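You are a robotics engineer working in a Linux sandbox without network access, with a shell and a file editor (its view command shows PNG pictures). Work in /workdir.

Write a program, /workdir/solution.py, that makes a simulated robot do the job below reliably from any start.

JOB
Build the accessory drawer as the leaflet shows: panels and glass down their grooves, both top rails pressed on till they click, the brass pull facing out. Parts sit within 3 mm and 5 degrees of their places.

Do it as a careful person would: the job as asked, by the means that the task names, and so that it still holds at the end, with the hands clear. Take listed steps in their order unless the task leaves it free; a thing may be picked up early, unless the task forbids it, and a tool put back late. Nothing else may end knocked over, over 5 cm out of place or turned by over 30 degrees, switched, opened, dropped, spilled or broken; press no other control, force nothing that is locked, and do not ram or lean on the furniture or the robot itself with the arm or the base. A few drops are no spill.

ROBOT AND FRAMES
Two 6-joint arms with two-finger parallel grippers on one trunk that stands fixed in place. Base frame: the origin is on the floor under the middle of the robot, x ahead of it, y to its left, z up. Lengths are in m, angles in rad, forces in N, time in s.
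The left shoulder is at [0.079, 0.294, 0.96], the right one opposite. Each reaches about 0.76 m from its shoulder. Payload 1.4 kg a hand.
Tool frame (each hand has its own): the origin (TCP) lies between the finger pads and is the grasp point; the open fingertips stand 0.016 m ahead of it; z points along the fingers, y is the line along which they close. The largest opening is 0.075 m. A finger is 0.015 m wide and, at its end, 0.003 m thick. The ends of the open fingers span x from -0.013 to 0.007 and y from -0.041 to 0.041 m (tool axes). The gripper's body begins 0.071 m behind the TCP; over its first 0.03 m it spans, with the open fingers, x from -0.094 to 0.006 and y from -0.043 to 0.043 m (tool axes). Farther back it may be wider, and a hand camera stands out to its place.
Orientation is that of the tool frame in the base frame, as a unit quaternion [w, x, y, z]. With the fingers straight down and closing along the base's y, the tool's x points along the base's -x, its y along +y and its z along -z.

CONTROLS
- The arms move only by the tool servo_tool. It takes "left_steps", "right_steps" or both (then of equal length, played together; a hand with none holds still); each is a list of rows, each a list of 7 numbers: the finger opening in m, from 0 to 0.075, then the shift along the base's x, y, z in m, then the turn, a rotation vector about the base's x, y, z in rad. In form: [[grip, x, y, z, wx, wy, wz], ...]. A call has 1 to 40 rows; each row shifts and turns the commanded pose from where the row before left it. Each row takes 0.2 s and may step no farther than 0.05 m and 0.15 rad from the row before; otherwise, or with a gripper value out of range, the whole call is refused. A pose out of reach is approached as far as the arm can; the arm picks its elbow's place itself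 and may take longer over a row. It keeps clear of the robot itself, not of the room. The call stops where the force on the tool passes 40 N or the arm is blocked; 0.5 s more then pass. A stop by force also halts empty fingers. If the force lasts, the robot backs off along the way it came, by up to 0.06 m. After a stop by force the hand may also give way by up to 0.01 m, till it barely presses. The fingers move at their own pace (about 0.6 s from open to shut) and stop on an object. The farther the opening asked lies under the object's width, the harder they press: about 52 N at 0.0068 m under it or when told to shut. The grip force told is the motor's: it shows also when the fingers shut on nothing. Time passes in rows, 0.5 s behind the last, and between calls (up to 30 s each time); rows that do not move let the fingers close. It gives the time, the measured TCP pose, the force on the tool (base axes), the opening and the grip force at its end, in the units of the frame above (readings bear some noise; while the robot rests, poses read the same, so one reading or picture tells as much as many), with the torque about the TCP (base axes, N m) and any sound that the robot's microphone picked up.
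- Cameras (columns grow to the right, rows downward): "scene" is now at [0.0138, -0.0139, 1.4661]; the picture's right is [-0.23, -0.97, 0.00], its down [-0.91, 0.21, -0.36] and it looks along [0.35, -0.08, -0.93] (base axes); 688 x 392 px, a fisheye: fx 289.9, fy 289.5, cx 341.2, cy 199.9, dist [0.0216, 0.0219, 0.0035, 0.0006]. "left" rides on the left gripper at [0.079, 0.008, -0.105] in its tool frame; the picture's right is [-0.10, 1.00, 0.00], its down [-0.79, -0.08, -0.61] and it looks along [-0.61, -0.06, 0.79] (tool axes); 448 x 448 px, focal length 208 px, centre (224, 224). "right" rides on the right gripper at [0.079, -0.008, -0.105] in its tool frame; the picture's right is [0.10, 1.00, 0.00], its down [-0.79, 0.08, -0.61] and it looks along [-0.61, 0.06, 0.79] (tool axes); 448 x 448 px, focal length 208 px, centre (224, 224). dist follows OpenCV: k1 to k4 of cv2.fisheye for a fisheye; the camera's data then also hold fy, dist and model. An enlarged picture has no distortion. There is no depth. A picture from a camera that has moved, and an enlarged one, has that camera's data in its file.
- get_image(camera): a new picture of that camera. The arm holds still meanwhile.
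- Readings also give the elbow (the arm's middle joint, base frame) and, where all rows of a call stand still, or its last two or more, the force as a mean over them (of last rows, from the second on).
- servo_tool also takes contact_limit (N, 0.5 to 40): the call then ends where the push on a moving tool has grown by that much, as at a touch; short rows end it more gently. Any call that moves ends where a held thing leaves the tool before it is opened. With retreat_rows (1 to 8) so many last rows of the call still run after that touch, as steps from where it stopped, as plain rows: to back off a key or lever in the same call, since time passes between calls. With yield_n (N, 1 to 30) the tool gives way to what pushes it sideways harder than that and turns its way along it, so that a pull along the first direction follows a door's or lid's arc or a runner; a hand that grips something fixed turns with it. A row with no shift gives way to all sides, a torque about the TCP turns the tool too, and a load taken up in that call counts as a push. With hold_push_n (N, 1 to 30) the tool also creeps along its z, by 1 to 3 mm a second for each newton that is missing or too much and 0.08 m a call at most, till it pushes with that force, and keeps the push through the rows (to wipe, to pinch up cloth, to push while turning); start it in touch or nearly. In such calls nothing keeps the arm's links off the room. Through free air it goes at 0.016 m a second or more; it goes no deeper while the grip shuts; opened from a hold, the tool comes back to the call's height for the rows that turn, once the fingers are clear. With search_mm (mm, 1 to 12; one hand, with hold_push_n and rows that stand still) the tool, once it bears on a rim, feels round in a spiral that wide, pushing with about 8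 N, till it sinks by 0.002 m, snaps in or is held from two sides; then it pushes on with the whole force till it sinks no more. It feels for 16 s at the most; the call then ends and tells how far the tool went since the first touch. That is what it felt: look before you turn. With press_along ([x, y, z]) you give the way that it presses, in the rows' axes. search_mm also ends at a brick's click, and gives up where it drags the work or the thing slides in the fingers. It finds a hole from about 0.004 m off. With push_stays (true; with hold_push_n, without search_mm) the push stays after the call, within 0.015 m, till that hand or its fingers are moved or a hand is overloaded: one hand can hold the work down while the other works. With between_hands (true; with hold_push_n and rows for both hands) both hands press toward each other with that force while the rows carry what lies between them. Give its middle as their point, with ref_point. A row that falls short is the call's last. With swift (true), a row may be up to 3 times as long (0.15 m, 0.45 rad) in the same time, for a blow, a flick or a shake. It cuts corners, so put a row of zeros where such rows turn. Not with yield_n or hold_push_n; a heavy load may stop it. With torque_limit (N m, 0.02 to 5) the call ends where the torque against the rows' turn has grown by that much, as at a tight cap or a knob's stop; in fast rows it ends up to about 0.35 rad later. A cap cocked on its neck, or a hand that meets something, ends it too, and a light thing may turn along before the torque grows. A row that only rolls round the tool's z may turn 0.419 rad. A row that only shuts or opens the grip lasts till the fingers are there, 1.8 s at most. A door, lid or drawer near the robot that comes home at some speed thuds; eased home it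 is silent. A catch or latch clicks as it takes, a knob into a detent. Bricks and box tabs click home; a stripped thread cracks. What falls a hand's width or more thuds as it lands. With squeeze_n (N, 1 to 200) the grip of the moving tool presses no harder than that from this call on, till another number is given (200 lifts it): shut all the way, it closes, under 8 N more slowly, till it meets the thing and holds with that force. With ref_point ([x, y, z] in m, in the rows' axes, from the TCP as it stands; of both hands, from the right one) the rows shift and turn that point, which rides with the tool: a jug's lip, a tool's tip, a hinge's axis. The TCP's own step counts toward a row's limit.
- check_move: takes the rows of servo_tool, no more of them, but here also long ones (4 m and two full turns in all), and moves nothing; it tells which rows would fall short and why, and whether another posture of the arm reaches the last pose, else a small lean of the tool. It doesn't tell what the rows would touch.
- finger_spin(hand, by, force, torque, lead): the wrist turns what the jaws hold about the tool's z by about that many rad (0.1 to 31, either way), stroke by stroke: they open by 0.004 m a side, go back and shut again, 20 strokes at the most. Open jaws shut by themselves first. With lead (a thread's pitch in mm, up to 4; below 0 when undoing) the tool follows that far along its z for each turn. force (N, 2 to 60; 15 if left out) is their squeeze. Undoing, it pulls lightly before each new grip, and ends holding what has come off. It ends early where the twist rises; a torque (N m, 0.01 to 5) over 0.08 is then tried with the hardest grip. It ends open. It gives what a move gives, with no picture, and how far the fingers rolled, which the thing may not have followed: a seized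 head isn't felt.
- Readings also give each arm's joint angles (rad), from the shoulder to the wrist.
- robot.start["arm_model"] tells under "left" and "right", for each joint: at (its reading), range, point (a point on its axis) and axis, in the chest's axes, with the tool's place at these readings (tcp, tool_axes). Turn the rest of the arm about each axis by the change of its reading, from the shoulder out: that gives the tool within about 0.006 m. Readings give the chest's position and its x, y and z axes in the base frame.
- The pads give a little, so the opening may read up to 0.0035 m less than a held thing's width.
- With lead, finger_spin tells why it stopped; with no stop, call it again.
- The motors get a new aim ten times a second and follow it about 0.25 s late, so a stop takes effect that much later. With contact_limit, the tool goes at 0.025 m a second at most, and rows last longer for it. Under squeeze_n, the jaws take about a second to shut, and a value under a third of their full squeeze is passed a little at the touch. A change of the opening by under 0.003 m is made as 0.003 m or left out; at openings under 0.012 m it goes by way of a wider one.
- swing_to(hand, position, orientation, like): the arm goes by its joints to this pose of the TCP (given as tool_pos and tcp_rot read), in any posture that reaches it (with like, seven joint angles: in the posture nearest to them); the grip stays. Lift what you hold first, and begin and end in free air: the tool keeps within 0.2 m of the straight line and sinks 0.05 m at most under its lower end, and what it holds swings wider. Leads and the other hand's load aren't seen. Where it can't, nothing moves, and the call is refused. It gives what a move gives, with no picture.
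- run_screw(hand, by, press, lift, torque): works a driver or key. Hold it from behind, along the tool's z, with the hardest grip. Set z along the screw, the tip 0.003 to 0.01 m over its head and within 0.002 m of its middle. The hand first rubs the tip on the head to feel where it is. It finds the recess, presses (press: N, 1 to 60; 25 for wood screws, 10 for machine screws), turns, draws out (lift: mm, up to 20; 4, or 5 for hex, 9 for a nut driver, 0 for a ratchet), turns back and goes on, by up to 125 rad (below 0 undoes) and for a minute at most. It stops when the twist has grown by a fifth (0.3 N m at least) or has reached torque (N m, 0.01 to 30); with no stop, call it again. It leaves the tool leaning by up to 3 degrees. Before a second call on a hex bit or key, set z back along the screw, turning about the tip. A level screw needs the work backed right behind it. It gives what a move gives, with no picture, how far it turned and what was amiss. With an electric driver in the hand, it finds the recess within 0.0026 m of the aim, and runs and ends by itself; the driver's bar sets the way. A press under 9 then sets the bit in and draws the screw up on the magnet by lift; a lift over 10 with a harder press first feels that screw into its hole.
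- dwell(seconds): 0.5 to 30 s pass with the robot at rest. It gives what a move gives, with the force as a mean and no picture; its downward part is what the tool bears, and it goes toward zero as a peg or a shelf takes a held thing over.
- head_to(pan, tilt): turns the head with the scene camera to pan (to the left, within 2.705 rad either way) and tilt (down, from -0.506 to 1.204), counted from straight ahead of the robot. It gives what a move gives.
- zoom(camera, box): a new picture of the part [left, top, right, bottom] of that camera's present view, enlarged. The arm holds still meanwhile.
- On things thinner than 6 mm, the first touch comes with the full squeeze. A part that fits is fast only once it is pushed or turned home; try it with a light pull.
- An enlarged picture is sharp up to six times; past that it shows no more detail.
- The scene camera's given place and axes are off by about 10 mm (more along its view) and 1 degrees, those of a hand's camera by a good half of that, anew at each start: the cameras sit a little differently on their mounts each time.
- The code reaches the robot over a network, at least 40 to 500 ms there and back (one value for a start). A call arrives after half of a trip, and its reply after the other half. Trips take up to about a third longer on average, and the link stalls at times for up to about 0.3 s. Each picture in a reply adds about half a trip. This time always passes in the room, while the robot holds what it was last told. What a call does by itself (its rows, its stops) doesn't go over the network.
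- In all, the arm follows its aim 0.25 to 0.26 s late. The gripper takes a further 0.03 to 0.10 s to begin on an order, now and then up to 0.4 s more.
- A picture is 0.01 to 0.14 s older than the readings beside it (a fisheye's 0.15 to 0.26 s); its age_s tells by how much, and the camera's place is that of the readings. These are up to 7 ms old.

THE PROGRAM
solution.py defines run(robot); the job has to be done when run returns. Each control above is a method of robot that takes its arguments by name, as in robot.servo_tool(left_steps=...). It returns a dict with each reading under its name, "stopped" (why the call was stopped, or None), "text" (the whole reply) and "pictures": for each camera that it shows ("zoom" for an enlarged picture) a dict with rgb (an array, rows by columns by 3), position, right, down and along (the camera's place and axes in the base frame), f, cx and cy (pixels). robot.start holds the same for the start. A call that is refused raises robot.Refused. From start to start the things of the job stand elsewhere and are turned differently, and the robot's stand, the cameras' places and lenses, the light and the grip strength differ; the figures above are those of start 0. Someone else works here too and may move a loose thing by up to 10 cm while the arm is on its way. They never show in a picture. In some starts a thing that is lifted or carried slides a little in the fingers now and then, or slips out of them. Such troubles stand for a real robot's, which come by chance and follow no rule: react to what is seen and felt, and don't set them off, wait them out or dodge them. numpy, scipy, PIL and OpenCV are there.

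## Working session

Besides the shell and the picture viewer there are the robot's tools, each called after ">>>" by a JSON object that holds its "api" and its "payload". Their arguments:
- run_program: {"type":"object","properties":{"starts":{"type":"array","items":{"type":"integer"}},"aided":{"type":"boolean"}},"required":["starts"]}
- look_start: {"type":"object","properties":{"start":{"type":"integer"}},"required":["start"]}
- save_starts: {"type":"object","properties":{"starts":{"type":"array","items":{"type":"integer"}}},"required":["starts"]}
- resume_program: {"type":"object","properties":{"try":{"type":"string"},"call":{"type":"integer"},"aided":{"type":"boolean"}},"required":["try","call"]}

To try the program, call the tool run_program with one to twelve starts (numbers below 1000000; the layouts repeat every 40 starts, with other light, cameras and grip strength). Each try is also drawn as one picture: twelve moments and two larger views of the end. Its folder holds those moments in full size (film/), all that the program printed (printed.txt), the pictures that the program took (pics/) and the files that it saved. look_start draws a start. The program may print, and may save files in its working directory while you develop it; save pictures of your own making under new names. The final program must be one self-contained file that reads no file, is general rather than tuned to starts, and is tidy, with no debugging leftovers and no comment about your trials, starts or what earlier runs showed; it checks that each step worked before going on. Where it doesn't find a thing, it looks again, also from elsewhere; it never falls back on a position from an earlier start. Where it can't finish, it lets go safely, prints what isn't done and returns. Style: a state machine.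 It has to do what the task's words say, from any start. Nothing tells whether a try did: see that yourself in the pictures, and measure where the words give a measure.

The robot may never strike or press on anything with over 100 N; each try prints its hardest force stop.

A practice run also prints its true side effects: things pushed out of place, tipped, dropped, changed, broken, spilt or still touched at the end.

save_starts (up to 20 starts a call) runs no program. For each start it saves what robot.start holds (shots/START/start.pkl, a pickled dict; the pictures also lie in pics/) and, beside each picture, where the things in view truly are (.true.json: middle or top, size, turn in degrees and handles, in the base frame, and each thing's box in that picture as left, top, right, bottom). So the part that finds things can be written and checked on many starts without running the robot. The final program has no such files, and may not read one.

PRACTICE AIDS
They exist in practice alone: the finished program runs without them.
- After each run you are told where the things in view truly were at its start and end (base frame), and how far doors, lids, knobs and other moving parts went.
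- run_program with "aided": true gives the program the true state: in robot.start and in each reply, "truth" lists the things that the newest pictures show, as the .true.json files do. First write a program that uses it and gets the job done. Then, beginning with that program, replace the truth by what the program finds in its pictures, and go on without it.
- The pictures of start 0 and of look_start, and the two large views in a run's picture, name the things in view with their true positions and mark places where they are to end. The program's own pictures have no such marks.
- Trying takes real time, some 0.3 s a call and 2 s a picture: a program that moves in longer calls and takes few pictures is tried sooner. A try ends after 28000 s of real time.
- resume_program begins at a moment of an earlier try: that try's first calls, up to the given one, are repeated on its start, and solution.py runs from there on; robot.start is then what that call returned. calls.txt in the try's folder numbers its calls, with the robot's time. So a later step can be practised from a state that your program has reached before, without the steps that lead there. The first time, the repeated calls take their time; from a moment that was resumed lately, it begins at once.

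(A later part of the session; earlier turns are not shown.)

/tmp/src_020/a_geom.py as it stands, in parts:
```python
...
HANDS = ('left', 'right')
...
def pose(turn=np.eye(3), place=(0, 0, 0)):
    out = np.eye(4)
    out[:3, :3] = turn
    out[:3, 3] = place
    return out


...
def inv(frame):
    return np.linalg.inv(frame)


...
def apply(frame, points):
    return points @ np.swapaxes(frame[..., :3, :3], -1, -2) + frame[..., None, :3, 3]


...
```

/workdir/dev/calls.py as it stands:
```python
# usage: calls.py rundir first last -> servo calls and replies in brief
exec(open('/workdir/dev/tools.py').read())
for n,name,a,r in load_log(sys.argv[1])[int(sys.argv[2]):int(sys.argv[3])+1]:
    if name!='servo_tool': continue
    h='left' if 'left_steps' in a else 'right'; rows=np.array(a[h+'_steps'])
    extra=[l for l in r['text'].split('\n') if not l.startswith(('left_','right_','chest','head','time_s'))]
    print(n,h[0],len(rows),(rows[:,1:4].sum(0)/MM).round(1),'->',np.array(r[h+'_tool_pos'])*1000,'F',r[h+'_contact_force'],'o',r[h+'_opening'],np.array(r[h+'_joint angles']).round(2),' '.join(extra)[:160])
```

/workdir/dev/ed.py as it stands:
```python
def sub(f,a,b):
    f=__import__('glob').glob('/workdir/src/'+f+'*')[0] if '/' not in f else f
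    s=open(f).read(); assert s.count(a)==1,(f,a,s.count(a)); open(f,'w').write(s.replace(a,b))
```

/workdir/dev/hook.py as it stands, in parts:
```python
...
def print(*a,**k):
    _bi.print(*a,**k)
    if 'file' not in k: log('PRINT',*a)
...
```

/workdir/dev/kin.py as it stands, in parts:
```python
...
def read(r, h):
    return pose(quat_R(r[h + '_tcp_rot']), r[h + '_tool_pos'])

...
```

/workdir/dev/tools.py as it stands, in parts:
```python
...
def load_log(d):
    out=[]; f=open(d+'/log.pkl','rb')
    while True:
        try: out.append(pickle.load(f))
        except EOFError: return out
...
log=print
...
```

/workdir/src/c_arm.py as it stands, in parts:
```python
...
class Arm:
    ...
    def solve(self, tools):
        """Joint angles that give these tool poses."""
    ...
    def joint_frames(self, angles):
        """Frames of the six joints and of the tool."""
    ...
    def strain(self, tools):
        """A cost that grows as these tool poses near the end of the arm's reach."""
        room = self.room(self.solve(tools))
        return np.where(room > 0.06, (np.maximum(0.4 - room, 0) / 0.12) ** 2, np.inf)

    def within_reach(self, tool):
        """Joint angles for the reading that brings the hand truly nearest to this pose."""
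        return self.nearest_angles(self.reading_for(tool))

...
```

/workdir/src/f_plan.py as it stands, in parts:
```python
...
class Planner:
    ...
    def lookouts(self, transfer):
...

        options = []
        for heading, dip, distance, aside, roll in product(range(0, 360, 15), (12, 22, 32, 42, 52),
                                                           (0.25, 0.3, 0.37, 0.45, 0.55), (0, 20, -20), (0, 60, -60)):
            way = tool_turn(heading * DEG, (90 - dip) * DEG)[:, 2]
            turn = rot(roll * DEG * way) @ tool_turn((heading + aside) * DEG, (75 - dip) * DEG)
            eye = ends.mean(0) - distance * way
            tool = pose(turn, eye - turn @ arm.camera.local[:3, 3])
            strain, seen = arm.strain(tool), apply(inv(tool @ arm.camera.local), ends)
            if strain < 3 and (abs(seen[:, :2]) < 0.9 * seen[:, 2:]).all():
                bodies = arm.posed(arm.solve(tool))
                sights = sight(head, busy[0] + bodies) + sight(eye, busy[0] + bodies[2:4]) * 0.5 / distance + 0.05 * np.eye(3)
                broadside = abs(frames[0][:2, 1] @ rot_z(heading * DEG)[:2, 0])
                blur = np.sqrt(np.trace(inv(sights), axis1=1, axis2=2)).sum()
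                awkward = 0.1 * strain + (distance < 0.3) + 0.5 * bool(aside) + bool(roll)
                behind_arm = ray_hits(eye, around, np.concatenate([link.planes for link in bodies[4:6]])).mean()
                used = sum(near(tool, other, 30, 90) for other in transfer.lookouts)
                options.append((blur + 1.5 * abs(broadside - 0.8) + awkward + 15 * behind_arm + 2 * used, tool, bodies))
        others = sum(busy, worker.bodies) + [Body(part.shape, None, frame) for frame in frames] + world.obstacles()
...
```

```bash
cd /workdir && export OMP_NUM_THREADS=1; cat > /tmp/q.py <<'E'
exec(open('/workdir/dev/tools.py').read())
L=load_log('runs/023_start2')
for n,name,a,r in L[129:134]+L[143:147]:
    print(n,name,{k:(len(v) if hasattr(v,'__len__') else v) for k,v in a.items()})
    print('   ',' | '.join(l for l in r['text'].split('\n') if not l.startswith(('left_','chest','head')))[:900])
E
python3 /tmp/q.py; cat dev/tools.py | head -40
```

```text
129 check_move {'right_steps': 21}
    right hand would fall short: row 17, 18, 19, 20, 21 (row 17: the arm would meet the robot's body; short by 0.01 m and 0.07 rad; no clear posture reaches the last pose from here; it does with the tool turned by [-0.052, 0.209, 0.157] rad about the base axes)
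130 check_move {'right_steps': 18}
    right hand would fall short: row 12, 13, 14, 15, 16, 17, 18 (row 12: the arm would meet the robot's body; short by 0.007 m and 0.052 rad; no clear posture reaches the last pose from here; it does with the tool turned by [0.017, 0.209, 0.157] rad about the base axes)
131 check_move {'right_steps': 11}
    every row is in reach
132 servo_tool {'right_steps': 11}
    time_s: 187.2 | right_tool_pos: [0.1963, -0.3278, 0.9743] | right_tcp_rot: [0.201, 0.503, 0.832, 0.118] | right_contact_force: [0.1, 0.4, -0.2] | right_wrist_torque: [0.01, 0.0, -0.03] | right_opening: 0.075 | right_grip_force: 0.1 | right_joint angles: [-0.693, -0.805, 0.0, 2.384, 1.185, 1.283, 0.45] | right_elbow: [-0.0711, -0.1908, 1.143] | right joints allow a turn about the tool's z of: [0.873, -0.698] | stops so far: 1 | stopped in row 9 (right hand): the arm was blocked (arm near the robot's body); the commanded pose is now the measured one
133 servo_tool {'left_steps': 2}
    time_s: 188.3 | right_tool_pos: [0.1964, -0.3278, 0.9743] | right_tcp_rot: [0.201, 0.503, 0.832, 0.118] | right_contact_force: [0.0, 0.1, 0.1] | right_mean force: [0.37, 0.46, 0.12] | right_wrist_torque: [-0.03, -0.02, -0.03] | right_opening: 0.075 | right_grip_force: 0.0 | right_joint angles: [-0.693, -0.805, 0.0, 2.384, 1.183, 1.283, 0.45] | right_elbow: [-0.0711, -0.1908, 1.143] | left joints allow a turn about the tool's z of: [2.443, -1.571] | stops so far: 1
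143 check_move {'right_steps': 21}
    right hand would fall short: row 17, 18, 19, 20, 21 (row 17: the arm would meet the robot's body; short by 0.008 m and 0.07 rad; no clear posture reaches the last pose from here; it does with the tool turned by [-0.052, 0.209, 0.157] rad about the base axes)
144 check_move {'right_steps': 18}
    right hand would fall short: row 12, 13, 14, 15, 16, 17, 18 (row 12: the arm would meet the robot's body; short by 0.006 m and 0.035 rad; no clear posture reaches the last pose from here; it does with the tool turned by [0.017, 0.209, 0.157] rad about the base axes)
145 check_move {'right_steps': 16}
    every row is in reach
146 servo_tool {'right_steps': 16}
    time_s: 205.2 | right_tool_pos: [0.2541, -0.3352, 0.9027] | right_tcp_rot: [0.132, 0.066, 0.918, 0.367] | right_contact_force: [0.4, -1.2, 0.9] | right_wrist_torque: [-0.03, 0.02, 0.02] | right_opening: 0.075 | right_grip_force: 0.0 | right_joint angles: [-0.688, 0.089, 0.0, 2.239, 1.084, 0.805, -0.653] | right_elbow: [0.0941, -0.3281, 1.223] | right joints allow a turn about the tool's z of: [2.967, -1.396] | stops so far: 1
import glob,pickle,json,time,sys,os
import numpy as np,cv2
os.system("rm -f /tmp/a.png")
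np.set_printoptions(precision=3,suppress=True,linewidth=170)
for f in sorted(glob.glob('/workdir/src/*.py')): exec(compile(open(f).read(),f,'exec'))
def overlay(view,bodies,scenery=None,k=1,step=5):
    im=np.asarray(view.lens['rgb'])[...,::-1].copy()
    if k!=1: im=cv2.resize(im,None,fx=k,fy=k,interpolation=cv2.INTER_CUBIC)
    cols=[(0,0,255),(0,200,0),(255,0,255),(255,100,0),(0,140,255),(200,200,0)]
    for i,b in enumerate(bodies):
        if not len(b.shape.points): continue
        p,px,n=view.edge_points(b,scenery or bodies,step/k,5000)
        for u,v in (px+.5)*k-.5: cv2.circle(im,(int(round(u*4)),int(round(v*4))),3,cols[i%6],-1,cv2.LINE_AA,2)
    return im
def mont(ims,cols,size=None,out='/tmp/a.png'):
    size=size or ims[0].shape[1]
    ims=[cv2.resize(i,(size,int(i.shape[0]*size/i.shape[1])),interpolation=cv2.INTER_AREA if i.shape[1]>size else cv2.INTER_CUBIC) for i in ims]
    h=max(i.shape[0] for i in ims); rows=(len(ims)+cols-1)//cols
    W=np.zeros((rows*h,cols*size,3),np.uint8)
    for k,i in enumerate(ims): W[k//cols*h:k//cols*h+i.shape[0],k%cols*size:(k%cols+1)*size]=i
    cv2.imwrite(out,W)
def label(im,t):
    cv2.putText(im,str(t),(4,16),cv2.FONT_HERSHEY_SIMPLEX,0.55,(0,0,0),3); cv2.putText(im,str(t),(4,16),cv2.FONT_HERSHEY_SIMPLEX,0.55,(0,255,255),1); return im
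def show(T):
    e=Rotation.from_matrix(T[:3,:3]).as_euler('ZYX',degrees=True)
    return '(%.1f %.1f %.1f | y%.1f p%.1f r%.1f)'%(*T[:3,3]*1000,*e)
def tw(T):
    t=to_twist(T); return '[%.2f %.2f %.2f deg %.1f %.1f %.1f mm]'%(*t[:3]/DEG,*t[3:]/MM)
def sd(c):
    t=np.sqrt(np.diag(c)); return '<%.2f %.2f %.2f deg %.2f %.2f %.2f mm>'%(*t[:3]/DEG,*t[3:]/MM)
def load_log(d):
    out=[]; f=open(d+'/log.pkl','rb')
    while True:
        try: out.append(pickle.load(f))
        except EOFError: return out
class EndOfLog(BaseException): pass
class Replay:
    class Refused(Exception): pass
    def __init__(s,d):
        s.d=d; s.log=load_log(d); s.n=0; s.t=0
```

```bash
cd /workdir && export OMP_NUM_THREADS=1; cat > /tmp/e.py <<'E'
exec(open('dev/ed.py').read())
sub('f_',"""            strain, seen = arm.strain(tool), apply(inv(tool @ arm.camera.local), ends)
            if strain < 3 and (abs(seen[:, :2]) < 0.9 * seen[:, 2:]).all():
""","""            strain, seen = arm.strain(tool), apply(inv(tool @ arm.camera.local), ends)
            if strain < 3 and (abs(seen[:, :2]) < 0.9 * seen[:, 2:]).all() and arm.elbow_is_out(tool):
""")
sub('c_',"""    def within_reach(self, tool):
""","""    def elbow_is_out(self, tool):
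        \"\"\"Whether the elbow keeps away from the trunk at this tool pose.\"\"\"
        x, y, _ = self.joint_frames(self.solve(tool))[2, :3, 3]
        return x > 0.08 or abs(y) > 0.22

    def within_reach(self, tool):
""")
E
python3 /tmp/e.py; dev/mk; cat > /tmp/q.py <<'E'
exec(open('/workdir/dev/tools.py').read())
rows=[]
for d in sorted(glob.glob('runs/02[0-3]_*')):
    if not os.path.exists(d+'/log.pkl'): continue
    for n,name,a,r in load_log(d):
        if name=='servo_tool':
            for h in HANDS:
                if h+'_steps' in a and h+'_elbow' in r:
                    e=r[h+'_elbow']
                    if abs(e[1])<0.225 and e[0]<0.1: rows.append((round(e[0],2),round(abs(e[1]),2),bool(r['stopped'])))
from collections import Counter
print(sorted(Counter(rows).items()))
E
python3 /tmp/q.py
```

```text
[((-0.11, 0.21, False), 1), ((-0.07, 0.19, True), 1)]
```

```bash
cd /workdir && grep -c elbow_is_out solution.py; grep -c TEST solution.py; ls runs | tail -5
```

```text
2
0
022_start8
023_start2
023_start47
023_start53
023_start55
```

>>> {"api": "run_program", "payload": {"starts": [35,56,57,58,59,60,61,62,63,64,65,66], "aided": true}}

```text
start 35: the program ran to its end; ended at 427 s after 254 calls; force stops 0; side effects: none; picture: runs/024_start35/film.png
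truly, at the start (base frame, m): drawer floor middle [0.519, 0.052, 0.796], turned -86.0 degrees; side panel middle [0.55, 0.24, 0.784], turned -90.0 degrees; side panel middle [0.55, 0.305, 0.784], turned -90.0 degrees; back panel middle [0.517, -0.255, 0.784], turned 0.0 degrees; glass pane middle [0.517, -0.19, 0.784], turned 0.0 degrees; brass pull middle [0.352, 0.088, 0.756], turned 162.0 degrees; top rail middle [0.609, 0.418, 0.754], turned -116.0 degrees; top rail middle [0.474, -0.418, 0.754], turned 114.0 degrees; grey work board middle [0.518, 0.025, 0.752], turned -90.0 degrees
truly, at the end (base frame, m): drawer floor middle [0.519, 0.024, 0.796], turned -128.0 degrees; side panel middle [0.55, 0.24, 0.784], turned -90.0 degrees; side panel middle [0.55, 0.305, 0.784], turned -90.0 degrees; back panel middle [0.492, -0.289, 0.764], turned 0.0 degrees; glass pane middle [0.517, -0.19, 0.784], turned 0.0 degrees; brass pull middle [0.352, 0.088, 0.756], turned 162.0 degrees; top rail middle [0.609, 0.418, 0.754], turned -116.0 degrees; top rail middle [0.474, -0.418, 0.754], turned 114.0 degrees
carry: the right arm was stopped: stopped in row 6 (right hand): the held thing left the tool; the commanded pose is now the measured one
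grasp: the fingers did not shut squarely on the back panel
grasp: the fingers did not shut squarely on the back panel
grasp: the fingers did not shut squarely on the back panel
grasp: the fingers did not shut squarely on the back panel
grasp: the fingers did not shut squarely on the back panel
grasp: the fingers did not shut squarely on the back panel
grasp: the fingers did not shut squarely on the back panel
Not done: back panel, first side panel, second side panel, glass pane, first top rail, second top rail, brass pull.

start 56: the program ran to its end; ended at 708 s after 525 calls; force stops 0; side effects: none; picture: runs/024_start56/film.png
truly, at the start (base frame, m): drawer floor middle [0.493, -0.163, 0.796], turned 167.0 degrees; side panel middle [0.506, 0.08, 0.784], turned -89.0 degrees; side panel middle [0.506, 0.145, 0.784], turned -89.0 degrees; back panel middle [0.481, -0.415, 0.784], turned 1.0 degrees; glass pane middle [0.48, -0.35, 0.784], turned 1.0 degrees; brass pull middle [0.32, 0.239, 0.756], turned -164.0 degrees; top rail middle [0.475, 0.22, 0.762], turned -89.0 degrees; top rail middle [0.459, -0.578, 0.753], turned 100.0 degrees; grey work board middle [0.478, -0.135, 0.752], turned -89.0 degrees
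truly, at the end (base frame, m): drawer floor middle [0.429, -0.137, 0.796], turned -127.0 degrees; side panel middle [0.347, -0.249, 0.8], turned -127.0 degrees; side panel middle [0.512, -0.025, 0.8], turned -126.0 degrees; back panel middle [0.509, -0.195, 0.8], turned 53.0 degrees; glass pane middle [0.349, -0.078, 0.8], turned 53.0 degrees; brass pull middle [0.343, -0.074, 0.824], turned -127.0 degrees; top rail middle [0.512, -0.025, 0.842], turned -126.0 degrees; top rail middle [0.346, -0.248, 0.842], turned 53.0 degrees
The drawer is built.

start 57: the program ran to its end; ended at 528 s after 454 calls; force stops 0; side effects: none; picture: runs/024_start57/film.png
truly, at the start (base frame, m): drawer floor middle [0.416, -0.13, 0.796], turned -90.0 degrees; side panel middle [0.448, 0.085, 0.784], turned -90.0 degrees; side panel middle [0.448, 0.15, 0.784], turned -90.0 degrees; back panel middle [0.414, -0.41, 0.784], turned 0.0 degrees; glass pane middle [0.414, -0.345, 0.784], turned 0.0 degrees; brass pull middle [0.267, 0.055, 0.756], turned -103.0 degrees; top rail middle [0.478, 0.276, 0.754], turned -48.0 degrees; top rail middle [0.437, -0.553, 0.756], turned -130.0 degrees; grey work board middle [0.416, -0.13, 0.752], turned -90.0 degrees; white lounge t-shirt middle [0.738, -0.233, 0.784], its own corners (two of the hem, then the upper outer ends) [[0.832, -0.225, 0.743], [0.728, -0.251, 0.742], [0.819, -0.104, 0.752], [0.807, -0.292, 0.741]], the middle of its top edge [0.628, -0.201, 0.745], 12% lying open
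truly, at the end (base frame, m): drawer floor middle [0.416, -0.13, 0.796], turned -90.0 degrees; side panel middle [0.414, -0.269, 0.8], turned -90.0 degrees; side panel middle [0.418, 0.009, 0.8], turned -90.0 degrees; back panel middle [0.515, -0.131, 0.8], turned 90.0 degrees; glass pane middle [0.317, -0.129, 0.8], turned 90.0 degrees; brass pull middle [0.31, -0.13, 0.824], turned -90.0 degrees; top rail middle [0.417, 0.009, 0.842], turned -90.0 degrees; top rail middle [0.415, -0.269, 0.842], turned -90.0 degrees
The drawer is built.

start 58: the program ran to its end; ended at 708 s after 573 calls; force stops 0; side effects: none; picture: runs/024_start58/film.png
truly, at the start (base frame, m): drawer floor middle [0.46, -0.16, 0.796], turned -1.0 degrees; side panel middle [0.464, 0.108, 0.784], turned -91.0 degrees; side panel middle [0.465, 0.173, 0.784], turned -91.0 degrees; back panel middle [0.426, -0.387, 0.784], turned -1.0 degrees; glass pane middle [0.427, -0.322, 0.784], turned -1.0 degrees; brass pull middle [0.25, 0.186, 0.75], turned -109.0 degrees; top rail middle [0.462, 0.308, 0.757], turned 33.0 degrees; top rail middle [0.384, -0.535, 0.754], turned 149.0 degrees; grey work board middle [0.431, -0.107, 0.752], turned -91.0 degrees
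truly, at the end (base frame, m): drawer floor middle [0.374, -0.1, 0.796], turned -12.0 degrees; side panel middle [0.509, -0.128, 0.8], turned -12.0 degrees; side panel middle [0.238, -0.072, 0.8], turned 168.0 degrees; back panel middle [0.395, -0.003, 0.8], turned -12.0 degrees; glass pane middle [0.353, -0.197, 0.8], turned -12.0 degrees; brass pull middle [0.352, -0.204, 0.824], turned -12.0 degrees; top rail middle [0.238, -0.071, 0.842], turned -12.0 degrees; top rail middle [0.51, -0.128, 0.842], turned -12.0 degrees
The drawer is built.

start 59: the program ran to its end; ended at 1840 s after 1219 calls; force stops 0; side effects: none; picture: runs/024_start59/film.png
truly, at the start (base frame, m): drawer floor middle [0.497, -0.111, 0.796], turned 106.0 degrees; side panel middle [0.504, 0.095, 0.784], turned -91.0 degrees; side panel middle [0.505, 0.16, 0.784], turned -91.0 degrees; back panel middle [0.467, -0.399, 0.784], turned -1.0 degrees; glass pane middle [0.468, -0.334, 0.784], turned -1.0 degrees; brass pull middle [0.368, 0.12, 0.756], turned 59.0 degrees; top rail middle [0.543, 0.3, 0.754], turned 123.0 degrees; top rail middle [0.416, -0.476, 0.762], turned -113.0 degrees; grey work board middle [0.471, -0.119, 0.752], turned -91.0 degrees
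truly, at the end (base frame, m): drawer floor middle [0.417, -0.121, 0.796], turned -128.0 degrees; side panel middle [0.33, -0.23, 0.8], turned -128.0 degrees; side panel middle [0.504, -0.013, 0.8], turned -129.0 degrees; back panel middle [0.496, -0.182, 0.8], turned 52.0 degrees; glass pane middle [0.339, -0.06, 0.8], turned 52.0 degrees; brass pull middle [0.334, -0.055, 0.824], turned -128.0 degrees; top rail middle [0.503, -0.012, 0.842], turned 52.0 degrees; top rail middle [0.331, -0.23, 0.842], turned -129.0 degrees
approach: the brass pull is not where it was seen
The drawer is built.

start 60: the program ran to its end; ended at 653 s after 358 calls; force stops 0; side effects: none; picture: runs/024_start60/film.png
truly, at the start (base frame, m): drawer floor middle [0.432, -0.065, 0.796], turned 12.0 degrees; side panel middle [0.466, 0.107, 0.784], turned -90.0 degrees; side panel middle [0.466, 0.172, 0.784], turned -90.0 degrees; back panel middle [0.439, -0.388, 0.784], turned 0.0 degrees; glass pane middle [0.439, -0.323, 0.784], turned 0.0 degrees; brass pull middle [0.357, 0.296, 0.756], turned 14.0 degrees; top rail middle [0.435, 0.247, 0.762], turned -90.0 degrees; top rail middle [0.437, -0.533, 0.754], turned -25.0 degrees; grey work board middle [0.437, -0.108, 0.752], turned -90.0 degrees
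truly, at the end (base frame, m): drawer floor middle [0.386, -0.109, 0.796], turned -133.0 degrees; side panel middle [0.456, 0.136, 0.774], turned -90.0 degrees; side panel middle [0.466, 0.175, 0.784], turned -90.0 degrees; back panel middle [0.459, -0.177, 0.8], turned 47.0 degrees; glass pane middle [0.439, -0.323, 0.784], turned 0.0 degrees; brass pull middle [0.357, 0.296, 0.756], turned 14.0 degrees; top rail middle [0.435, 0.247, 0.762], turned -90.0 degrees; top rail middle [0.437, -0.533, 0.754], turned -25.0 degrees
carry: the right arm was stopped: stopped in row 4 (right hand): the held thing left the tool; the commanded pose is now the measured one
grasp: the fingers did not shut squarely on the first side panel
grasp: the fingers did not shut squarely on the first side panel
grasp: the fingers did not shut squarely on the first side panel
grasp: the fingers did not shut squarely on the first side panel
grasp: the fingers did not shut squarely on the first side panel
grasp: the fingers did not shut squarely on the first side panel
grasp: the fingers did not shut squarely on the first side panel
Not done: first side panel, second side panel, glass pane, first top rail, second top rail, brass pull.

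start 61: the program ran to its end; ended at 664 s after 526 calls; force stops 0; side effects: none; picture: runs/024_start61/film.png
truly, at the start (base frame, m): drawer floor middle [0.496, -0.225, 0.796], turned 3.0 degrees; side panel middle [0.503, 0.036, 0.784], turned -89.0 degrees; side panel middle [0.503, 0.101, 0.784], turned -89.0 degrees; back panel middle [0.478, -0.46, 0.784], turned 1.0 degrees; glass pane middle [0.477, -0.395, 0.784], turned 1.0 degrees; brass pull middle [0.354, 0.122, 0.756], turned 135.0 degrees; top rail middle [0.487, 0.238, 0.754], turned -111.0 degrees; top rail middle [0.488, -0.604, 0.754], turned 88.0 degrees; grey work board middle [0.475, -0.18, 0.752], turned -89.0 degrees
truly, at the end (base frame, m): drawer floor middle [0.426, -0.184, 0.796], turned 153.0 degrees; side panel middle [0.551, -0.246, 0.8], turned -27.0 degrees; side panel middle [0.302, -0.123, 0.8], turned 153.0 degrees; back panel middle [0.382, -0.273, 0.8], turned -27.0 degrees; glass pane middle [0.47, -0.095, 0.8], turned -27.0 degrees; brass pull middle [0.474, -0.089, 0.824], turned 153.0 degrees; top rail middle [0.302, -0.122, 0.842], turned 153.0 degrees; top rail middle [0.55, -0.246, 0.842], turned 153.0 degrees
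The drawer is built.

start 62: the program ran to its end; ended at 607 s after 506 calls; force stops 0; side effects: none; picture: runs/024_start62/film.png
truly, at the start (base frame, m): drawer floor middle [0.434, -0.011, 0.796], turned -90.0 degrees; side panel middle [0.463, 0.205, 0.784], turned -90.0 degrees; side panel middle [0.462, 0.27, 0.784], turned -90.0 degrees; back panel middle [0.436, -0.291, 0.784], turned 0.0 degrees; glass pane middle [0.436, -0.226, 0.784], turned 0.0 degrees; brass pull middle [0.278, 0.302, 0.756], turned 168.0 degrees; top rail middle [0.451, 0.426, 0.754], turned 3.0 degrees; top rail middle [0.412, -0.4, 0.758], turned -94.0 degrees; grey work board middle [0.434, -0.011, 0.752], turned -90.0 degrees
truly, at the end (base frame, m): drawer floor middle [0.382, -0.009, 0.796], turned -126.0 degrees; side panel middle [0.3, -0.122, 0.8], turned -126.0 degrees; side panel middle [0.464, 0.103, 0.8], turned -126.0 degrees; back panel middle [0.462, -0.067, 0.8], turned 54.0 degrees; glass pane middle [0.302, 0.049, 0.8], turned 54.0 degrees; brass pull middle [0.296, 0.053, 0.824], turned -126.0 degrees; top rail middle [0.464, 0.103, 0.842], turned -127.0 degrees; top rail middle [0.3, -0.121, 0.842], turned -126.0 degrees
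The drawer is built.

start 63: the program ran to its end; ended at 920 s after 559 calls; force stops 0; side effects: none; picture: runs/024_start63/film.png
truly, at the start (base frame, m): drawer floor middle [0.495, -0.009, 0.796], turned 175.0 degrees; side panel middle [0.518, 0.247, 0.784], turned -90.0 degrees; side panel middle [0.518, 0.312, 0.784], turned -90.0 degrees; back panel middle [0.485, -0.248, 0.784], turned 0.0 degrees; glass pane middle [0.485, -0.183, 0.784], turned 0.0 degrees; brass pull middle [0.369, 0.343, 0.756], turned -179.0 degrees; top rail middle [0.494, 0.456, 0.756], turned -124.0 degrees; top rail middle [0.5, -0.384, 0.754], turned 89.0 degrees; grey work board middle [0.486, 0.032, 0.752], turned -90.0 degrees
truly, at the end (base frame, m): drawer floor middle [0.436, 0.033, 0.796], turned -125.0 degrees; side panel middle [0.356, -0.08, 0.8], turned -125.0 degrees; side panel middle [0.515, 0.147, 0.8], turned -125.0 degrees; back panel middle [0.518, -0.023, 0.8], turned 55.0 degrees; glass pane middle [0.354, 0.089, 0.8], turned 55.0 degrees; brass pull middle [0.348, 0.093, 0.824], turned -125.0 degrees; top rail middle [0.516, 0.147, 0.842], turned -125.0 degrees; top rail middle [0.357, -0.081, 0.842], turned 55.0 degrees
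lift: the right arm was stopped: stopped in row 6 (right hand): the held thing left the tool; the commanded pose is now the measured one
The drawer is built.

start 64: the program ran to its end; ended at 822 s after 635 calls; force stops 0; side effects: none; picture: runs/024_start64/film.png
truly, at the start (base frame, m): drawer floor middle [0.418, -0.06, 0.796], turned 14.0 degrees; side panel middle [0.455, 0.125, 0.784], turned -90.0 degrees; side panel middle [0.455, 0.19, 0.784], turned -90.0 degrees; back panel middle [0.425, -0.37, 0.784], turned 0.0 degrees; glass pane middle [0.425, -0.305, 0.784], turned 0.0 degrees; brass pull middle [0.261, 0.211, 0.756], turned -166.0 degrees; top rail middle [0.425, 0.265, 0.762], turned -90.0 degrees; top rail middle [0.468, -0.504, 0.754], turned -94.0 degrees; grey work board middle [0.425, -0.09, 0.752], turned -90.0 degrees
truly, at the end (base frame, m): drawer floor middle [0.375, -0.09, 0.796], turned -131.0 degrees; side panel middle [0.285, -0.196, 0.8], turned -131.0 degrees; side panel middle [0.467, 0.014, 0.8], turned -131.0 degrees; back panel middle [0.45, -0.155, 0.8], turned 49.0 degrees; glass pane middle [0.3, -0.025, 0.8], turned 49.0 degrees; brass pull middle [0.295, -0.02, 0.824], turned -131.0 degrees; top rail middle [0.467, 0.015, 0.842], turned -131.0 degrees; top rail middle [0.284, -0.195, 0.842], turned -131.0 degrees
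lower: the left arm was stopped: stopped in row 4 (left hand): the arm was blocked; the commanded pose is now the measured one
carry: the left arm was stopped: stopped in row 6 (left hand): the held thing left the tool; the commanded pose is now the measured one
The drawer is built.

start 65: the program ran to its end; ended at 732 s after 506 calls; force stops 0; side effects: none; picture: runs/024_start65/film.png
truly, at the start (base frame, m): drawer floor middle [0.565, 0.006, 0.796], turned -82.0 degrees; side panel middle [0.555, 0.226, 0.784], turned -90.0 degrees; side panel middle [0.555, 0.291, 0.784], turned -90.0 degrees; back panel middle [0.521, -0.268, 0.784], turned 0.0 degrees; glass pane middle [0.521, -0.203, 0.784], turned 0.0 degrees; brass pull middle [0.498, 0.428, 0.756], turned 4.0 degrees; top rail middle [0.526, 0.367, 0.762], turned -90.0 degrees; top rail middle [0.468, -0.366, 0.762], turned 55.0 degrees
truly, at the end (base frame, m): drawer floor middle [0.472, 0.012, 0.796], turned -118.0 degrees; side panel middle [0.405, -0.11, 0.8], turned -118.0 degrees; side panel middle [0.539, 0.133, 0.8], turned -119.0 degrees; back panel middle [0.56, -0.035, 0.8], turned 62.0 degrees; glass pane middle [0.384, 0.059, 0.8], turned 62.0 degrees; brass pull middle [0.378, 0.062, 0.824], turned -118.0 degrees; top rail middle [0.538, 0.134, 0.842], turned -118.0 degrees; top rail middle [0.406, -0.11, 0.842], turned 62.0 degrees
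plan: no hand can bring the back panel to its place
plan: no hand can bring the back panel to its place
plan: no hand can bring the back panel to its place
The drawer is built.

start 66: the program ran to its end; ended at 219 s after 158 calls; force stops 0; side effects: none; picture: runs/024_start66/film.png
truly, at the start (base frame, m): drawer floor middle [0.38, -0.172, 0.796], turned 160.0 degrees; side panel middle [0.408, 0.076, 0.784], turned -91.0 degrees; side panel middle [0.409, 0.141, 0.784], turned -91.0 degrees; back panel middle [0.366, -0.418, 0.784], turned -1.0 degrees; glass pane middle [0.367, -0.353, 0.784], turned -1.0 degrees; brass pull middle [0.238, 0.204, 0.756], turned -174.0 degrees; top rail middle [0.458, 0.276, 0.754], turned 89.0 degrees; top rail middle [0.315, -0.569, 0.754], turned -11.0 degrees; grey work board middle [0.372, -0.139, 0.752], turned -91.0 degrees
truly, at the end (base frame, m): drawer floor middle [0.38, -0.172, 0.796], turned 160.0 degrees; side panel middle [0.406, 0.105, 0.774], turned -91.0 degrees; side panel middle [0.409, 0.144, 0.784], turned -91.0 degrees; back panel middle [0.345, -0.265, 0.8], turned -20.0 degrees; glass pane middle [0.367, -0.353, 0.784], turned -1.0 degrees; brass pull middle [0.238, 0.204, 0.756], turned -174.0 degrees; top rail middle [0.458, 0.276, 0.754], turned 89.0 degrees; top rail middle [0.315, -0.569, 0.754], turned -11.0 degrees
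carry: the right arm was stopped: stopped in row 5 (right hand): the held thing left the tool; the commanded pose is now the measured one
plan: no hand can bring the first side panel to its place
plan: no hand can bring the first side panel to its place
plan: no hand can bring the first side panel to its place
plan: no hand can bring the first side panel to its place
plan: no hand can bring the first side panel to its place
plan: no hand can bring the first side panel to its place
plan: no hand can bring the first side panel to its place
Not done: first side panel, second side panel, glass pane, first top rail, second top rail, brass pull.
```

```bash
cd /workdir && export OMP_NUM_THREADS=1; ls runs/024_start35/film | tail -4; for s in 35 60 66; do echo == $s; grep -B9 -A14 -m1 "left the tool" runs/024_start$s/dbg.txt | cut -c1-170; done
```

```text
08_242s.png
09_287s.png
10_362s.png
11_427s.png
== 35
   64 obs r[-0.4 -2.7 1.1|-6.1 0.6 -5.5] M 81 T 98 d[3.6 0.0 -0.2|0.0 2.4 0.0]
64 92s DESCEND
   66 obs r[-0.5 -2.7 0.9|-5.9 1.5 -5.0] M 82 T 97 d[-0.0 0.0 0.1|-0.0 0.0 0.0]
   68 obs r[-0.7 -2.6 0.8|-6.3 1.9 -5.1] M 83 T 74 d[-0.5 -0.0 0.1|0.6 -0.5 -0.0]
68 98s GRASP
   grip 0.0076
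69 100s LIFT
   72 obsW r[-0.5 -2.6 1.1|-5.8 0.4 -4.8] M 81/90 T 84/94 d[-1.0 -0.7 0.0|-3.9 -0.5 -18.9]
72 102s CARRY
PRINT carry: the right arm was stopped: stopped in row 6 (right hand): the held thing left the tool; the commanded pose is now the measured one
73 108s RECOVER
   grip 0.0
   grip 0.032
76 113s LOOK_ROUND
   80 best drawer floor 0.94 (525.1 24.7 748.0 | y-128.4 p0.0 r0.0)
   81 best back panel 0.17 (522.3 -249.8 900.8 | y-0.3 p-0.6 r1.9)
   82 best back panel 0.33 (520.7 -235.0 783.5 | y-0.4 p-0.0 r-2.7)
   83 best back panel 0.56 (231.7 388.0 783.6 | y63.3 p0.0 r-0.1)
   84 best back panel 0.81 (311.3 -164.0 784.3 | y89.8 p0.4 r-13.7)
   85 best back panel 0.71 (311.4 -68.3 784.3 | y90.0 p-0.1 r-13.8)
   86 best back panel 0.79 (311.4 -185.6 784.6 | y89.9 p0.2 r-13.6)
   87 best first side panel 0.94 (555.9 240.4 783.5 | y-0.4 p-0.0 r0.0)
   88 best second side panel 0.97 (556.7 305.7 783.7 | y-0.4 p-0.0 r0.1)
   89 best glass pane 0.93 (522.7 -189.8 783.5 | y-0.5 p0.0 r-0.2)
== 60
   137 obs r[1.8 2.5 -5.5|-2.5 -8.4 13.9] M 84 T 96 d[0.1 -0.0 0.0|-0.7 0.1 0.0]
137 243s DESCEND
   139 obs r[1.9 2.5 -5.5|-3.8 -8.9 14.2] M 87 T 93 d[-0.0 -0.0 0.0|0.1 0.0 -0.0]
   141 obs r[2.1 2.5 -5.4|-4.3 -9.7 14.2] M 87 T 92 d[-0.2 0.0 -0.2|0.3 0.2 0.0]
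141 250s GRASP
   grip 0.0074
142 253s LIFT
   145 obsn r[1.9 2.7 -5.5|-3.1 -9.1 14.3] M 87/67 T 95/86 d[-0.3 -0.2 0.0|-0.3 0.0 -0.0]
145 255s CARRY
PRINT carry: the right arm was stopped: stopped in row 4 (right hand): the held thing left the tool; the commanded pose is now the measured one
146 261s RECOVER
   grip 0.0
   grip 0.032
149 266s LOOK_ROUND
   153 best drawer floor 0.93 (395.5 -102.2 748.0 | y-96.6 p-0.0 r0.0)
   154 best first side panel 0.16 (471.7 103.1 874.6 | y0.5 p0.0 r-7.5)
   155 best first side panel 0.47 (473.5 106.9 783.6 | y0.4 p-0.0 r8.2)
   156 best first side panel 0.62 (258.5 -42.9 783.6 | y90.4 p0.2 r-3.0)
   157 best first side panel 0.76 (327.7 517.9 783.7 | y0.4 p-0.0 r3.3)
   158 best first side panel 0.79 (254.2 -20.0 783.8 | y90.3 p0.2 r-9.8)
   159 best first side panel 0.58 (248.7 204.0 783.5 | y90.6 p-0.4 r-7.6)
   160 best second side panel 0.72 (473.2 179.4 783.3 | y0.5 p0.1 r-6.5)
   161 best glass pane 0.89 (446.5 -318.6 783.7 | y0.2 p-0.0 r-0.1)
   162 best first top rail 0.98 (443.5 251.4 760.4 | y0.3 p-0.6 r0.5)
== 66
   80 obsn r[1.4 2.1 -0.4|6.0 -2.2 4.5] M 57 T 72 d[-0.4 -0.0 0.2|0.4 -0.3 0.0]
80 103s DESCEND
   82 obsn r[1.5 2.1 -0.5|5.6 -2.6 5.0] M 67 T 83 d[0.1 -0.0 0.0|-0.5 -0.1 0.0]
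   84 obsn r[1.4 2.0 -0.4|5.2 -3.7 5.1] M 64 T 86 d[0.2 -0.0 -0.1|-0.2 -0.4 -0.0]
84 111s GRASP
   grip 0.0071
85 114s LIFT
   88 obsn r[1.5 2.4 -0.5|6.1 -2.1 5.3] M 60/82 T 94/80 d[-0.1 -0.3 0.2|0.7 0.1 -0.3]
88 116s CARRY
PRINT carry: the right arm was stopped: stopped in row 5 (right hand): the held thing left the tool; the commanded pose is now the measured one
89 121s RECOVER
   grip 0.0
   grip 0.032
92 126s LOOK_ROUND
   96 best drawer floor 0.90 (376.7 -161.3 748.0 | y160.5 p0.0 r-0.0)
   97 best first side panel 0.16 (401.2 76.7 908.9 | y-0.5 p0.0 r-7.8)
   98 best first side panel 0.58 (401.8 74.3 783.6 | y-0.6 p-0.0 r6.8)
   99 best first side panel 0.79 (180.8 -292.8 784.5 | y90.7 p0.3 r-11.7)
   100 best second side panel 0.75 (403.6 160.2 783.8 | y-0.5 p0.0 r1.6)
   101 best glass pane 0.88 (367.4 -345.3 783.5 | y-0.7 p-0.0 r-2.9)
   102 best first top rail 0.98 (449.8 287.5 754.2 | y179.6 p0.3 r-0.5)
   103 best second top rail 0.98 (318.1 -560.4 753.8 | y79.7 p0.1 r0.1)
   104 best brass pull 0.85 (230.7 213.5 754.4 | y-173.4 p0.9 r17.2)
   104 best brass pull 0.85 (230.8 213.5 754.1 | y-173.5 p0.9 r17.5)
```

```bash
cd /workdir && python3 - <<'E'
import cv2,numpy as np
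ims=[cv2.imread(f'runs/024_start{s}/film.png') for s in (35,60,66)]
print([i.shape for i in ims])
E
cat dev/pics.py dev/mont.py dev/track.py
```

```text
[(1000, 1280, 3), (1000, 1280, 3), (1000, 1280, 3)]
exec(open('/workdir/dev/tools.py').read())
d=sys.argv[1]; R=Replay(d)
ims=[]
for n in map(int,sys.argv[4:]):
    ims.append(label(cv2.imread(d+'/pics/'+R.files[n]),n))
mont(ims,int(sys.argv[2]),int(sys.argv[3]))
import sys
from PIL import Image, ImageDraw
# usage: mont.py out cols size files...
out=sys.argv[1]; cols=int(sys.argv[2]); sz=int(sys.argv[3]); fs=sys.argv[4:]
ims=[Image.open(f).convert('RGB') for f in fs]
ims=[i.resize((sz,int(i.height*sz/i.width)),Image.LANCZOS) for i in ims]
h=max(i.height for i in ims); rows=(len(ims)+cols-1)//cols
W=Image.new('RGB',(sz*cols,h*rows))
for k,i in enumerate(ims):
    ImageDraw.Draw(i).text((3,3),'/'.join(fs[k].split('/')[-3:]).replace('pics/',''),fill=(255,255,0))
    W.paste(i,(sz*(k%cols),h*(k//cols)))
W.save(out)
# usage: track.py rundir name -> true pose changes of a thing
exec(open('/workdir/dev/tools.py').read())
last=None
for n,name,a,r in load_log(sys.argv[1]):
    T=r.get('truth',[]); T=T['things'] if isinstance(T,dict) else T
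    T=[t for t in T if sys.argv[2] in t['name'] and 'size' in t]
    s=[(t['centre'],t['yaw'],t.get('tilt')) for t in T]
    if s and not (last and all(x in last for x in s)): print(n,s); last=s
```

```bash
cd /workdir && export OMP_NUM_THREADS=1; python3 - <<'E'
import cv2,numpy as np
ims=[cv2.imread(f'runs/024_start{s}/film.png')[540:] for s in (35,60,66)]
cv2.imwrite('/tmp/b.png',np.vstack(ims))
E
python3 dev/track.py runs/024_start35 back | tail -3;  python3 dev/track.py runs/024_start60 side | tail -3;  python3 dev/track.py runs/024_start66 side | tail -3; python3 dev/calls.py runs/024_start60 141 147;  python3 dev/calls.py runs/024_start35 68 74; python3 dev/calls.py runs/024_start66 85 90; grep TASK runs/024_start{35,60,66}/dbg.txt | head -30 | cut -c1-200
```

```text
69 [([0.517, -0.257, 0.784], 0.0, 3)]
70 [([0.504, -0.256, 0.787], -1.0, 2)]
73 [([0.492, -0.289, 0.764], 0.0, 96)]
143 [([0.461, 0.103, 0.808], -89.0, 1), ([0.466, 0.172, 0.784], -90.0, 0)]
146 [([0.456, 0.136, 0.775], -90.0, 71), ([0.466, 0.175, 0.784], -90.0, 6)]
176 [([0.456, 0.136, 0.774], -90.0, 71), ([0.466, 0.175, 0.784], -90.0, 6)]
0 [([0.408, 0.076, 0.784], -91.0, 0), ([0.409, 0.141, 0.784], -91.0, 0)]
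86 [([0.404, 0.074, 0.81], -91.0, 1), ([0.409, 0.141, 0.784], -91.0, 0)]
89 [([0.406, 0.105, 0.774], -91.0, 72), ([0.409, 0.144, 0.784], -91.0, 7)]
142 r 2 [0. 0. 0.] -> [436.4 121.3 815.9] F [2.5, 2.0, -0.6] o 0.0074 [0.92 0.97 0.   1.11 0.59 2.05 0.88] right joints allow a turn about the tool's z of: [1.047, -2.967]
143 r 6 [-0.1 -0.3 35.1] -> [432.9 116.7 841.1] F [-0.9, -1.5, -2.7] o 0.0074 [0.92 0.94 0.   1.07 0.69 2.05 0.88] right joints allow a turn about the tool's z of: [1.047, -2.967]
146 r 20 [ -85.5 -353.1   94.2] -> [436.4 120.8 906.5] F [0.9, 0.5, 0.2] o 0.0 [0.92 0.91 0.   0.86 0.9  2.05 0.88] right joints allow a turn about the tool's z of: [1.047, -2.967] stopped in row 4 (right hand): the held thing left the tool; the commanded pose is now the meas
147 r 2 [0. 0. 0.] -> [436.4 120.8 906.5] F [0.4, -0.6, -0.3] o 0.0 [0.92 0.91 0.   0.86 0.9  2.05 0.88] right joints allow a turn about the tool's z of: [1.047, -2.967]
69 r 2 [0. 0. 0.] -> [ 481.  -257.2  800.8] F [0.7, 0.0, 0.3] o 0.0076 [0.1  0.48 0.   2.05 0.04 1.6  0.11] right joints allow a turn about the tool's z of: [1.92, -2.269]
70 r 6 [ 0.2  0.  35. ] -> [ 472.9 -257.1  824.7] F [-0.4, -0.2, -2.4] o 0.007 [0.1  0.41 0.   2.02 0.17 1.59 0.11] right joints allow a turn about the tool's z of: [1.92, -2.269]
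73 r 17 [103.1 191.5 115. ] -> [ 486.2 -253.9  937.7] F [-0.6, -0.3, 0.0] o 0.0 [0.1  0.27 0.   1.74 0.56 1.58 0.1 ] right joints allow a turn about the tool's z of: [1.92, -2.094] stopped in row 6 (right hand): the held thing left the tool; the commanded pose is now the measu
74 r 2 [0. 0. 0.] -> [ 486.2 -253.7  937.7] F [0.1, -0.2, -0.7] o 0.0 [0.1  0.27 0.   1.74 0.56 1.58 0.1 ] right joints allow a turn about the tool's z of: [1.92, -2.094]
85 r 2 [0. 0. 0.] -> [398.4  89.4 813.2] F [0.7, -0.7, -0.1] o 0.0071 [0.89 0.94 0.   1.12 0.82 1.87 0.86] right joints allow a turn about the tool's z of: [1.047, -2.967]
86 r 6 [-0.2 -0.3 35. ] -> [395.4  87.1 839.8] F [-1.0, -0.7, -1.7] o 0.0071 [0.89 0.92 0.   1.05 0.92 1.86 0.86] right joints allow a turn about the tool's z of: [1.047, -2.967]
89 r 22 [ 114.1 -309.3   92. ] -> [397.7  87.9 937.5] F [-2.8, -2.8, -0.7] o 0.0 [0.88 0.91 0.   0.68 1.27 1.86 0.86] right joints allow a turn about the tool's z of: [1.047, -0.524] stopped in row 5 (right hand): the held thing left the tool; the commanded pose is now the meas
90 r 2 [0. 0. 0.] -> [397.7  87.9 937.4] F [-2.3, -2.5, -1.6] o 0.0 [0.88 0.91 0.   0.68 1.27 1.86 0.86] right joints allow a turn about the tool's z of: [1.047, -0.524]
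runs/024_start35/dbg.txt:TASK drawer floor right to board take (140.9 -99.0 76.6 | y-0.0 p7.0 r180.0) goal (0.0 0.0 0.0 | y-37.6 p0.0 r0.0) (10,)
runs/024_start35/dbg.txt:TASK back panel right to drawer floor take (-39.2 0.0 22.5 | y180.0 p35.0 r180.0) goal (0.0 99.0 51.6 | y180.0 p0.0 r0.0) ()
runs/024_start35/dbg.txt:TASK back panel right to drawer floor take (-39.2 0.0 22.5 | y180.0 p35.0 r180.0) goal (0.0 99.0 51.6 | y180.0 p0.0 r0.0) ()
runs/024_start35/dbg.txt:TASK back panel right to drawer floor take (-39.2 0.0 22.5 | y180.0 p35.0 r180.0) goal (0.0 99.0 51.6 | y180.0 p0.0 r0.0) ()
runs/024_start35/dbg.txt:TASK back panel right to drawer floor take (-39.2 0.0 22.5 | y180.0 p35.0 r180.0) goal (0.0 99.0 51.6 | y180.0 p0.0 r0.0) ()
runs/024_start35/dbg.txt:TASK back panel right to drawer floor take (-39.2 0.0 22.5 | y180.0 p35.0 r180.0) goal (0.0 99.0 51.6 | y180.0 p0.0 r0.0) ()
runs/024_start35/dbg.txt:TASK back panel right to drawer floor take (-39.2 0.0 22.5 | y180.0 p35.0 r180.0) goal (0.0 99.0 51.6 | y180.0 p0.0 r0.0) ()
runs/024_start35/dbg.txt:TASK back panel right to drawer floor take (-39.2 0.0 22.5 | y180.0 p35.0 r180.0) goal (0.0 99.0 51.6 | y180.0 p0.0 r0.0) ()
runs/024_start35/dbg.txt:TASK back panel right to drawer floor take (-39.2 0.0 22.5 | y180.0 p35.0 r180.0) goal (0.0 99.0 51.6 | y180.0 p0.0 r0.0) ()
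runs/024_start60/dbg.txt:TASK drawer floor right to board take (-139.0 -99.0 76.0 | y-90.0 p0.0 r-180.0) goal (0.0 -50.0 0.0 | y-6.6 p0.0 r0.0) (24,)
runs/024_start60/dbg.txt:TASK back panel right to drawer floor take (-5.7 0.0 23.1 | y180.0 p21.0 r180.0) goal (0.0 99.0 51.6 | y180.0 p0.0 r0.0) ()
runs/024_start60/dbg.txt:TASK first side panel right to drawer floor take (-24.2 0.0 22.5 | y180.0 p35.0 r180.0) goal (139.0 0.0 51.6 | y90.0 p0.0 r0.0) ()
runs/024_start60/dbg.txt:TASK drawer floor left to board take (-139.0 -99.0 76.0 | y180.0 p0.0 r180.0) goal (0.0 -50.0 0.0 | y-43.0 p0.0 r0.0) (8,)
runs/024_start60/dbg.txt:TASK first side panel left to drawer floor take (-22.5 0.0 22.9 | y180.0 p28.0 r180.0) goal (139.0 0.0 51.6 | y90.0 p0.0 r0.0) ()
runs/024_start60/dbg.txt:TASK first side panel left to drawer floor take (-22.5 0.0 22.9 | y180.0 p28.0 r180.0) goal (139.0 0.0 51.6 | y90.0 p0.0 r0.0) ()
runs/024_start60/dbg.txt:TASK first side panel right to drawer floor take (-0.0 0.0 22.0 | y180.0 p0.0 r180.0) goal (139.0 0.0 51.6 | y90.0 p0.0 r0.0) ()
runs/024_start60/dbg.txt:TASK first side panel right to drawer floor take (-5.7 0.0 23.1 | y180.0 p21.0 r180.0) goal (139.0 0.0 51.6 | y90.0 p0.0 r0.0) ()
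runs/024_start60/dbg.txt:TASK first side panel right to drawer floor take (-5.7 0.0 23.1 | y180.0 p21.0 r180.0) goal (139.0 0.0 51.6 | y90.0 p0.0 r0.0) ()
runs/024_start60/dbg.txt:TASK first side panel right to drawer floor take (-60.0 0.0 22.0 | y180.0 p0.0 r180.0) goal (139.0 0.0 51.6 | y90.0 p0.0 r0.0) ()
runs/024_start60/dbg.txt:TASK first side panel right to drawer floor take (-60.0 0.0 22.0 | y180.0 p0.0 r180.0) goal (139.0 0.0 51.6 | y90.0 p0.0 r0.0) ()
runs/024_start66/dbg.txt:TASK back panel right to drawer floor take (-0.0 0.0 22.0 | y180.0 p0.0 r180.0) goal (0.0 99.0 51.6 | y180.0 p0.0 r0.0) ()
runs/024_start66/dbg.txt:TASK first side panel right to drawer floor take (-5.7 0.0 23.1 | y180.0 p21.0 r180.0) goal (-139.0 0.0 51.6 | y-90.0 p0.0 r0.0) ()
```

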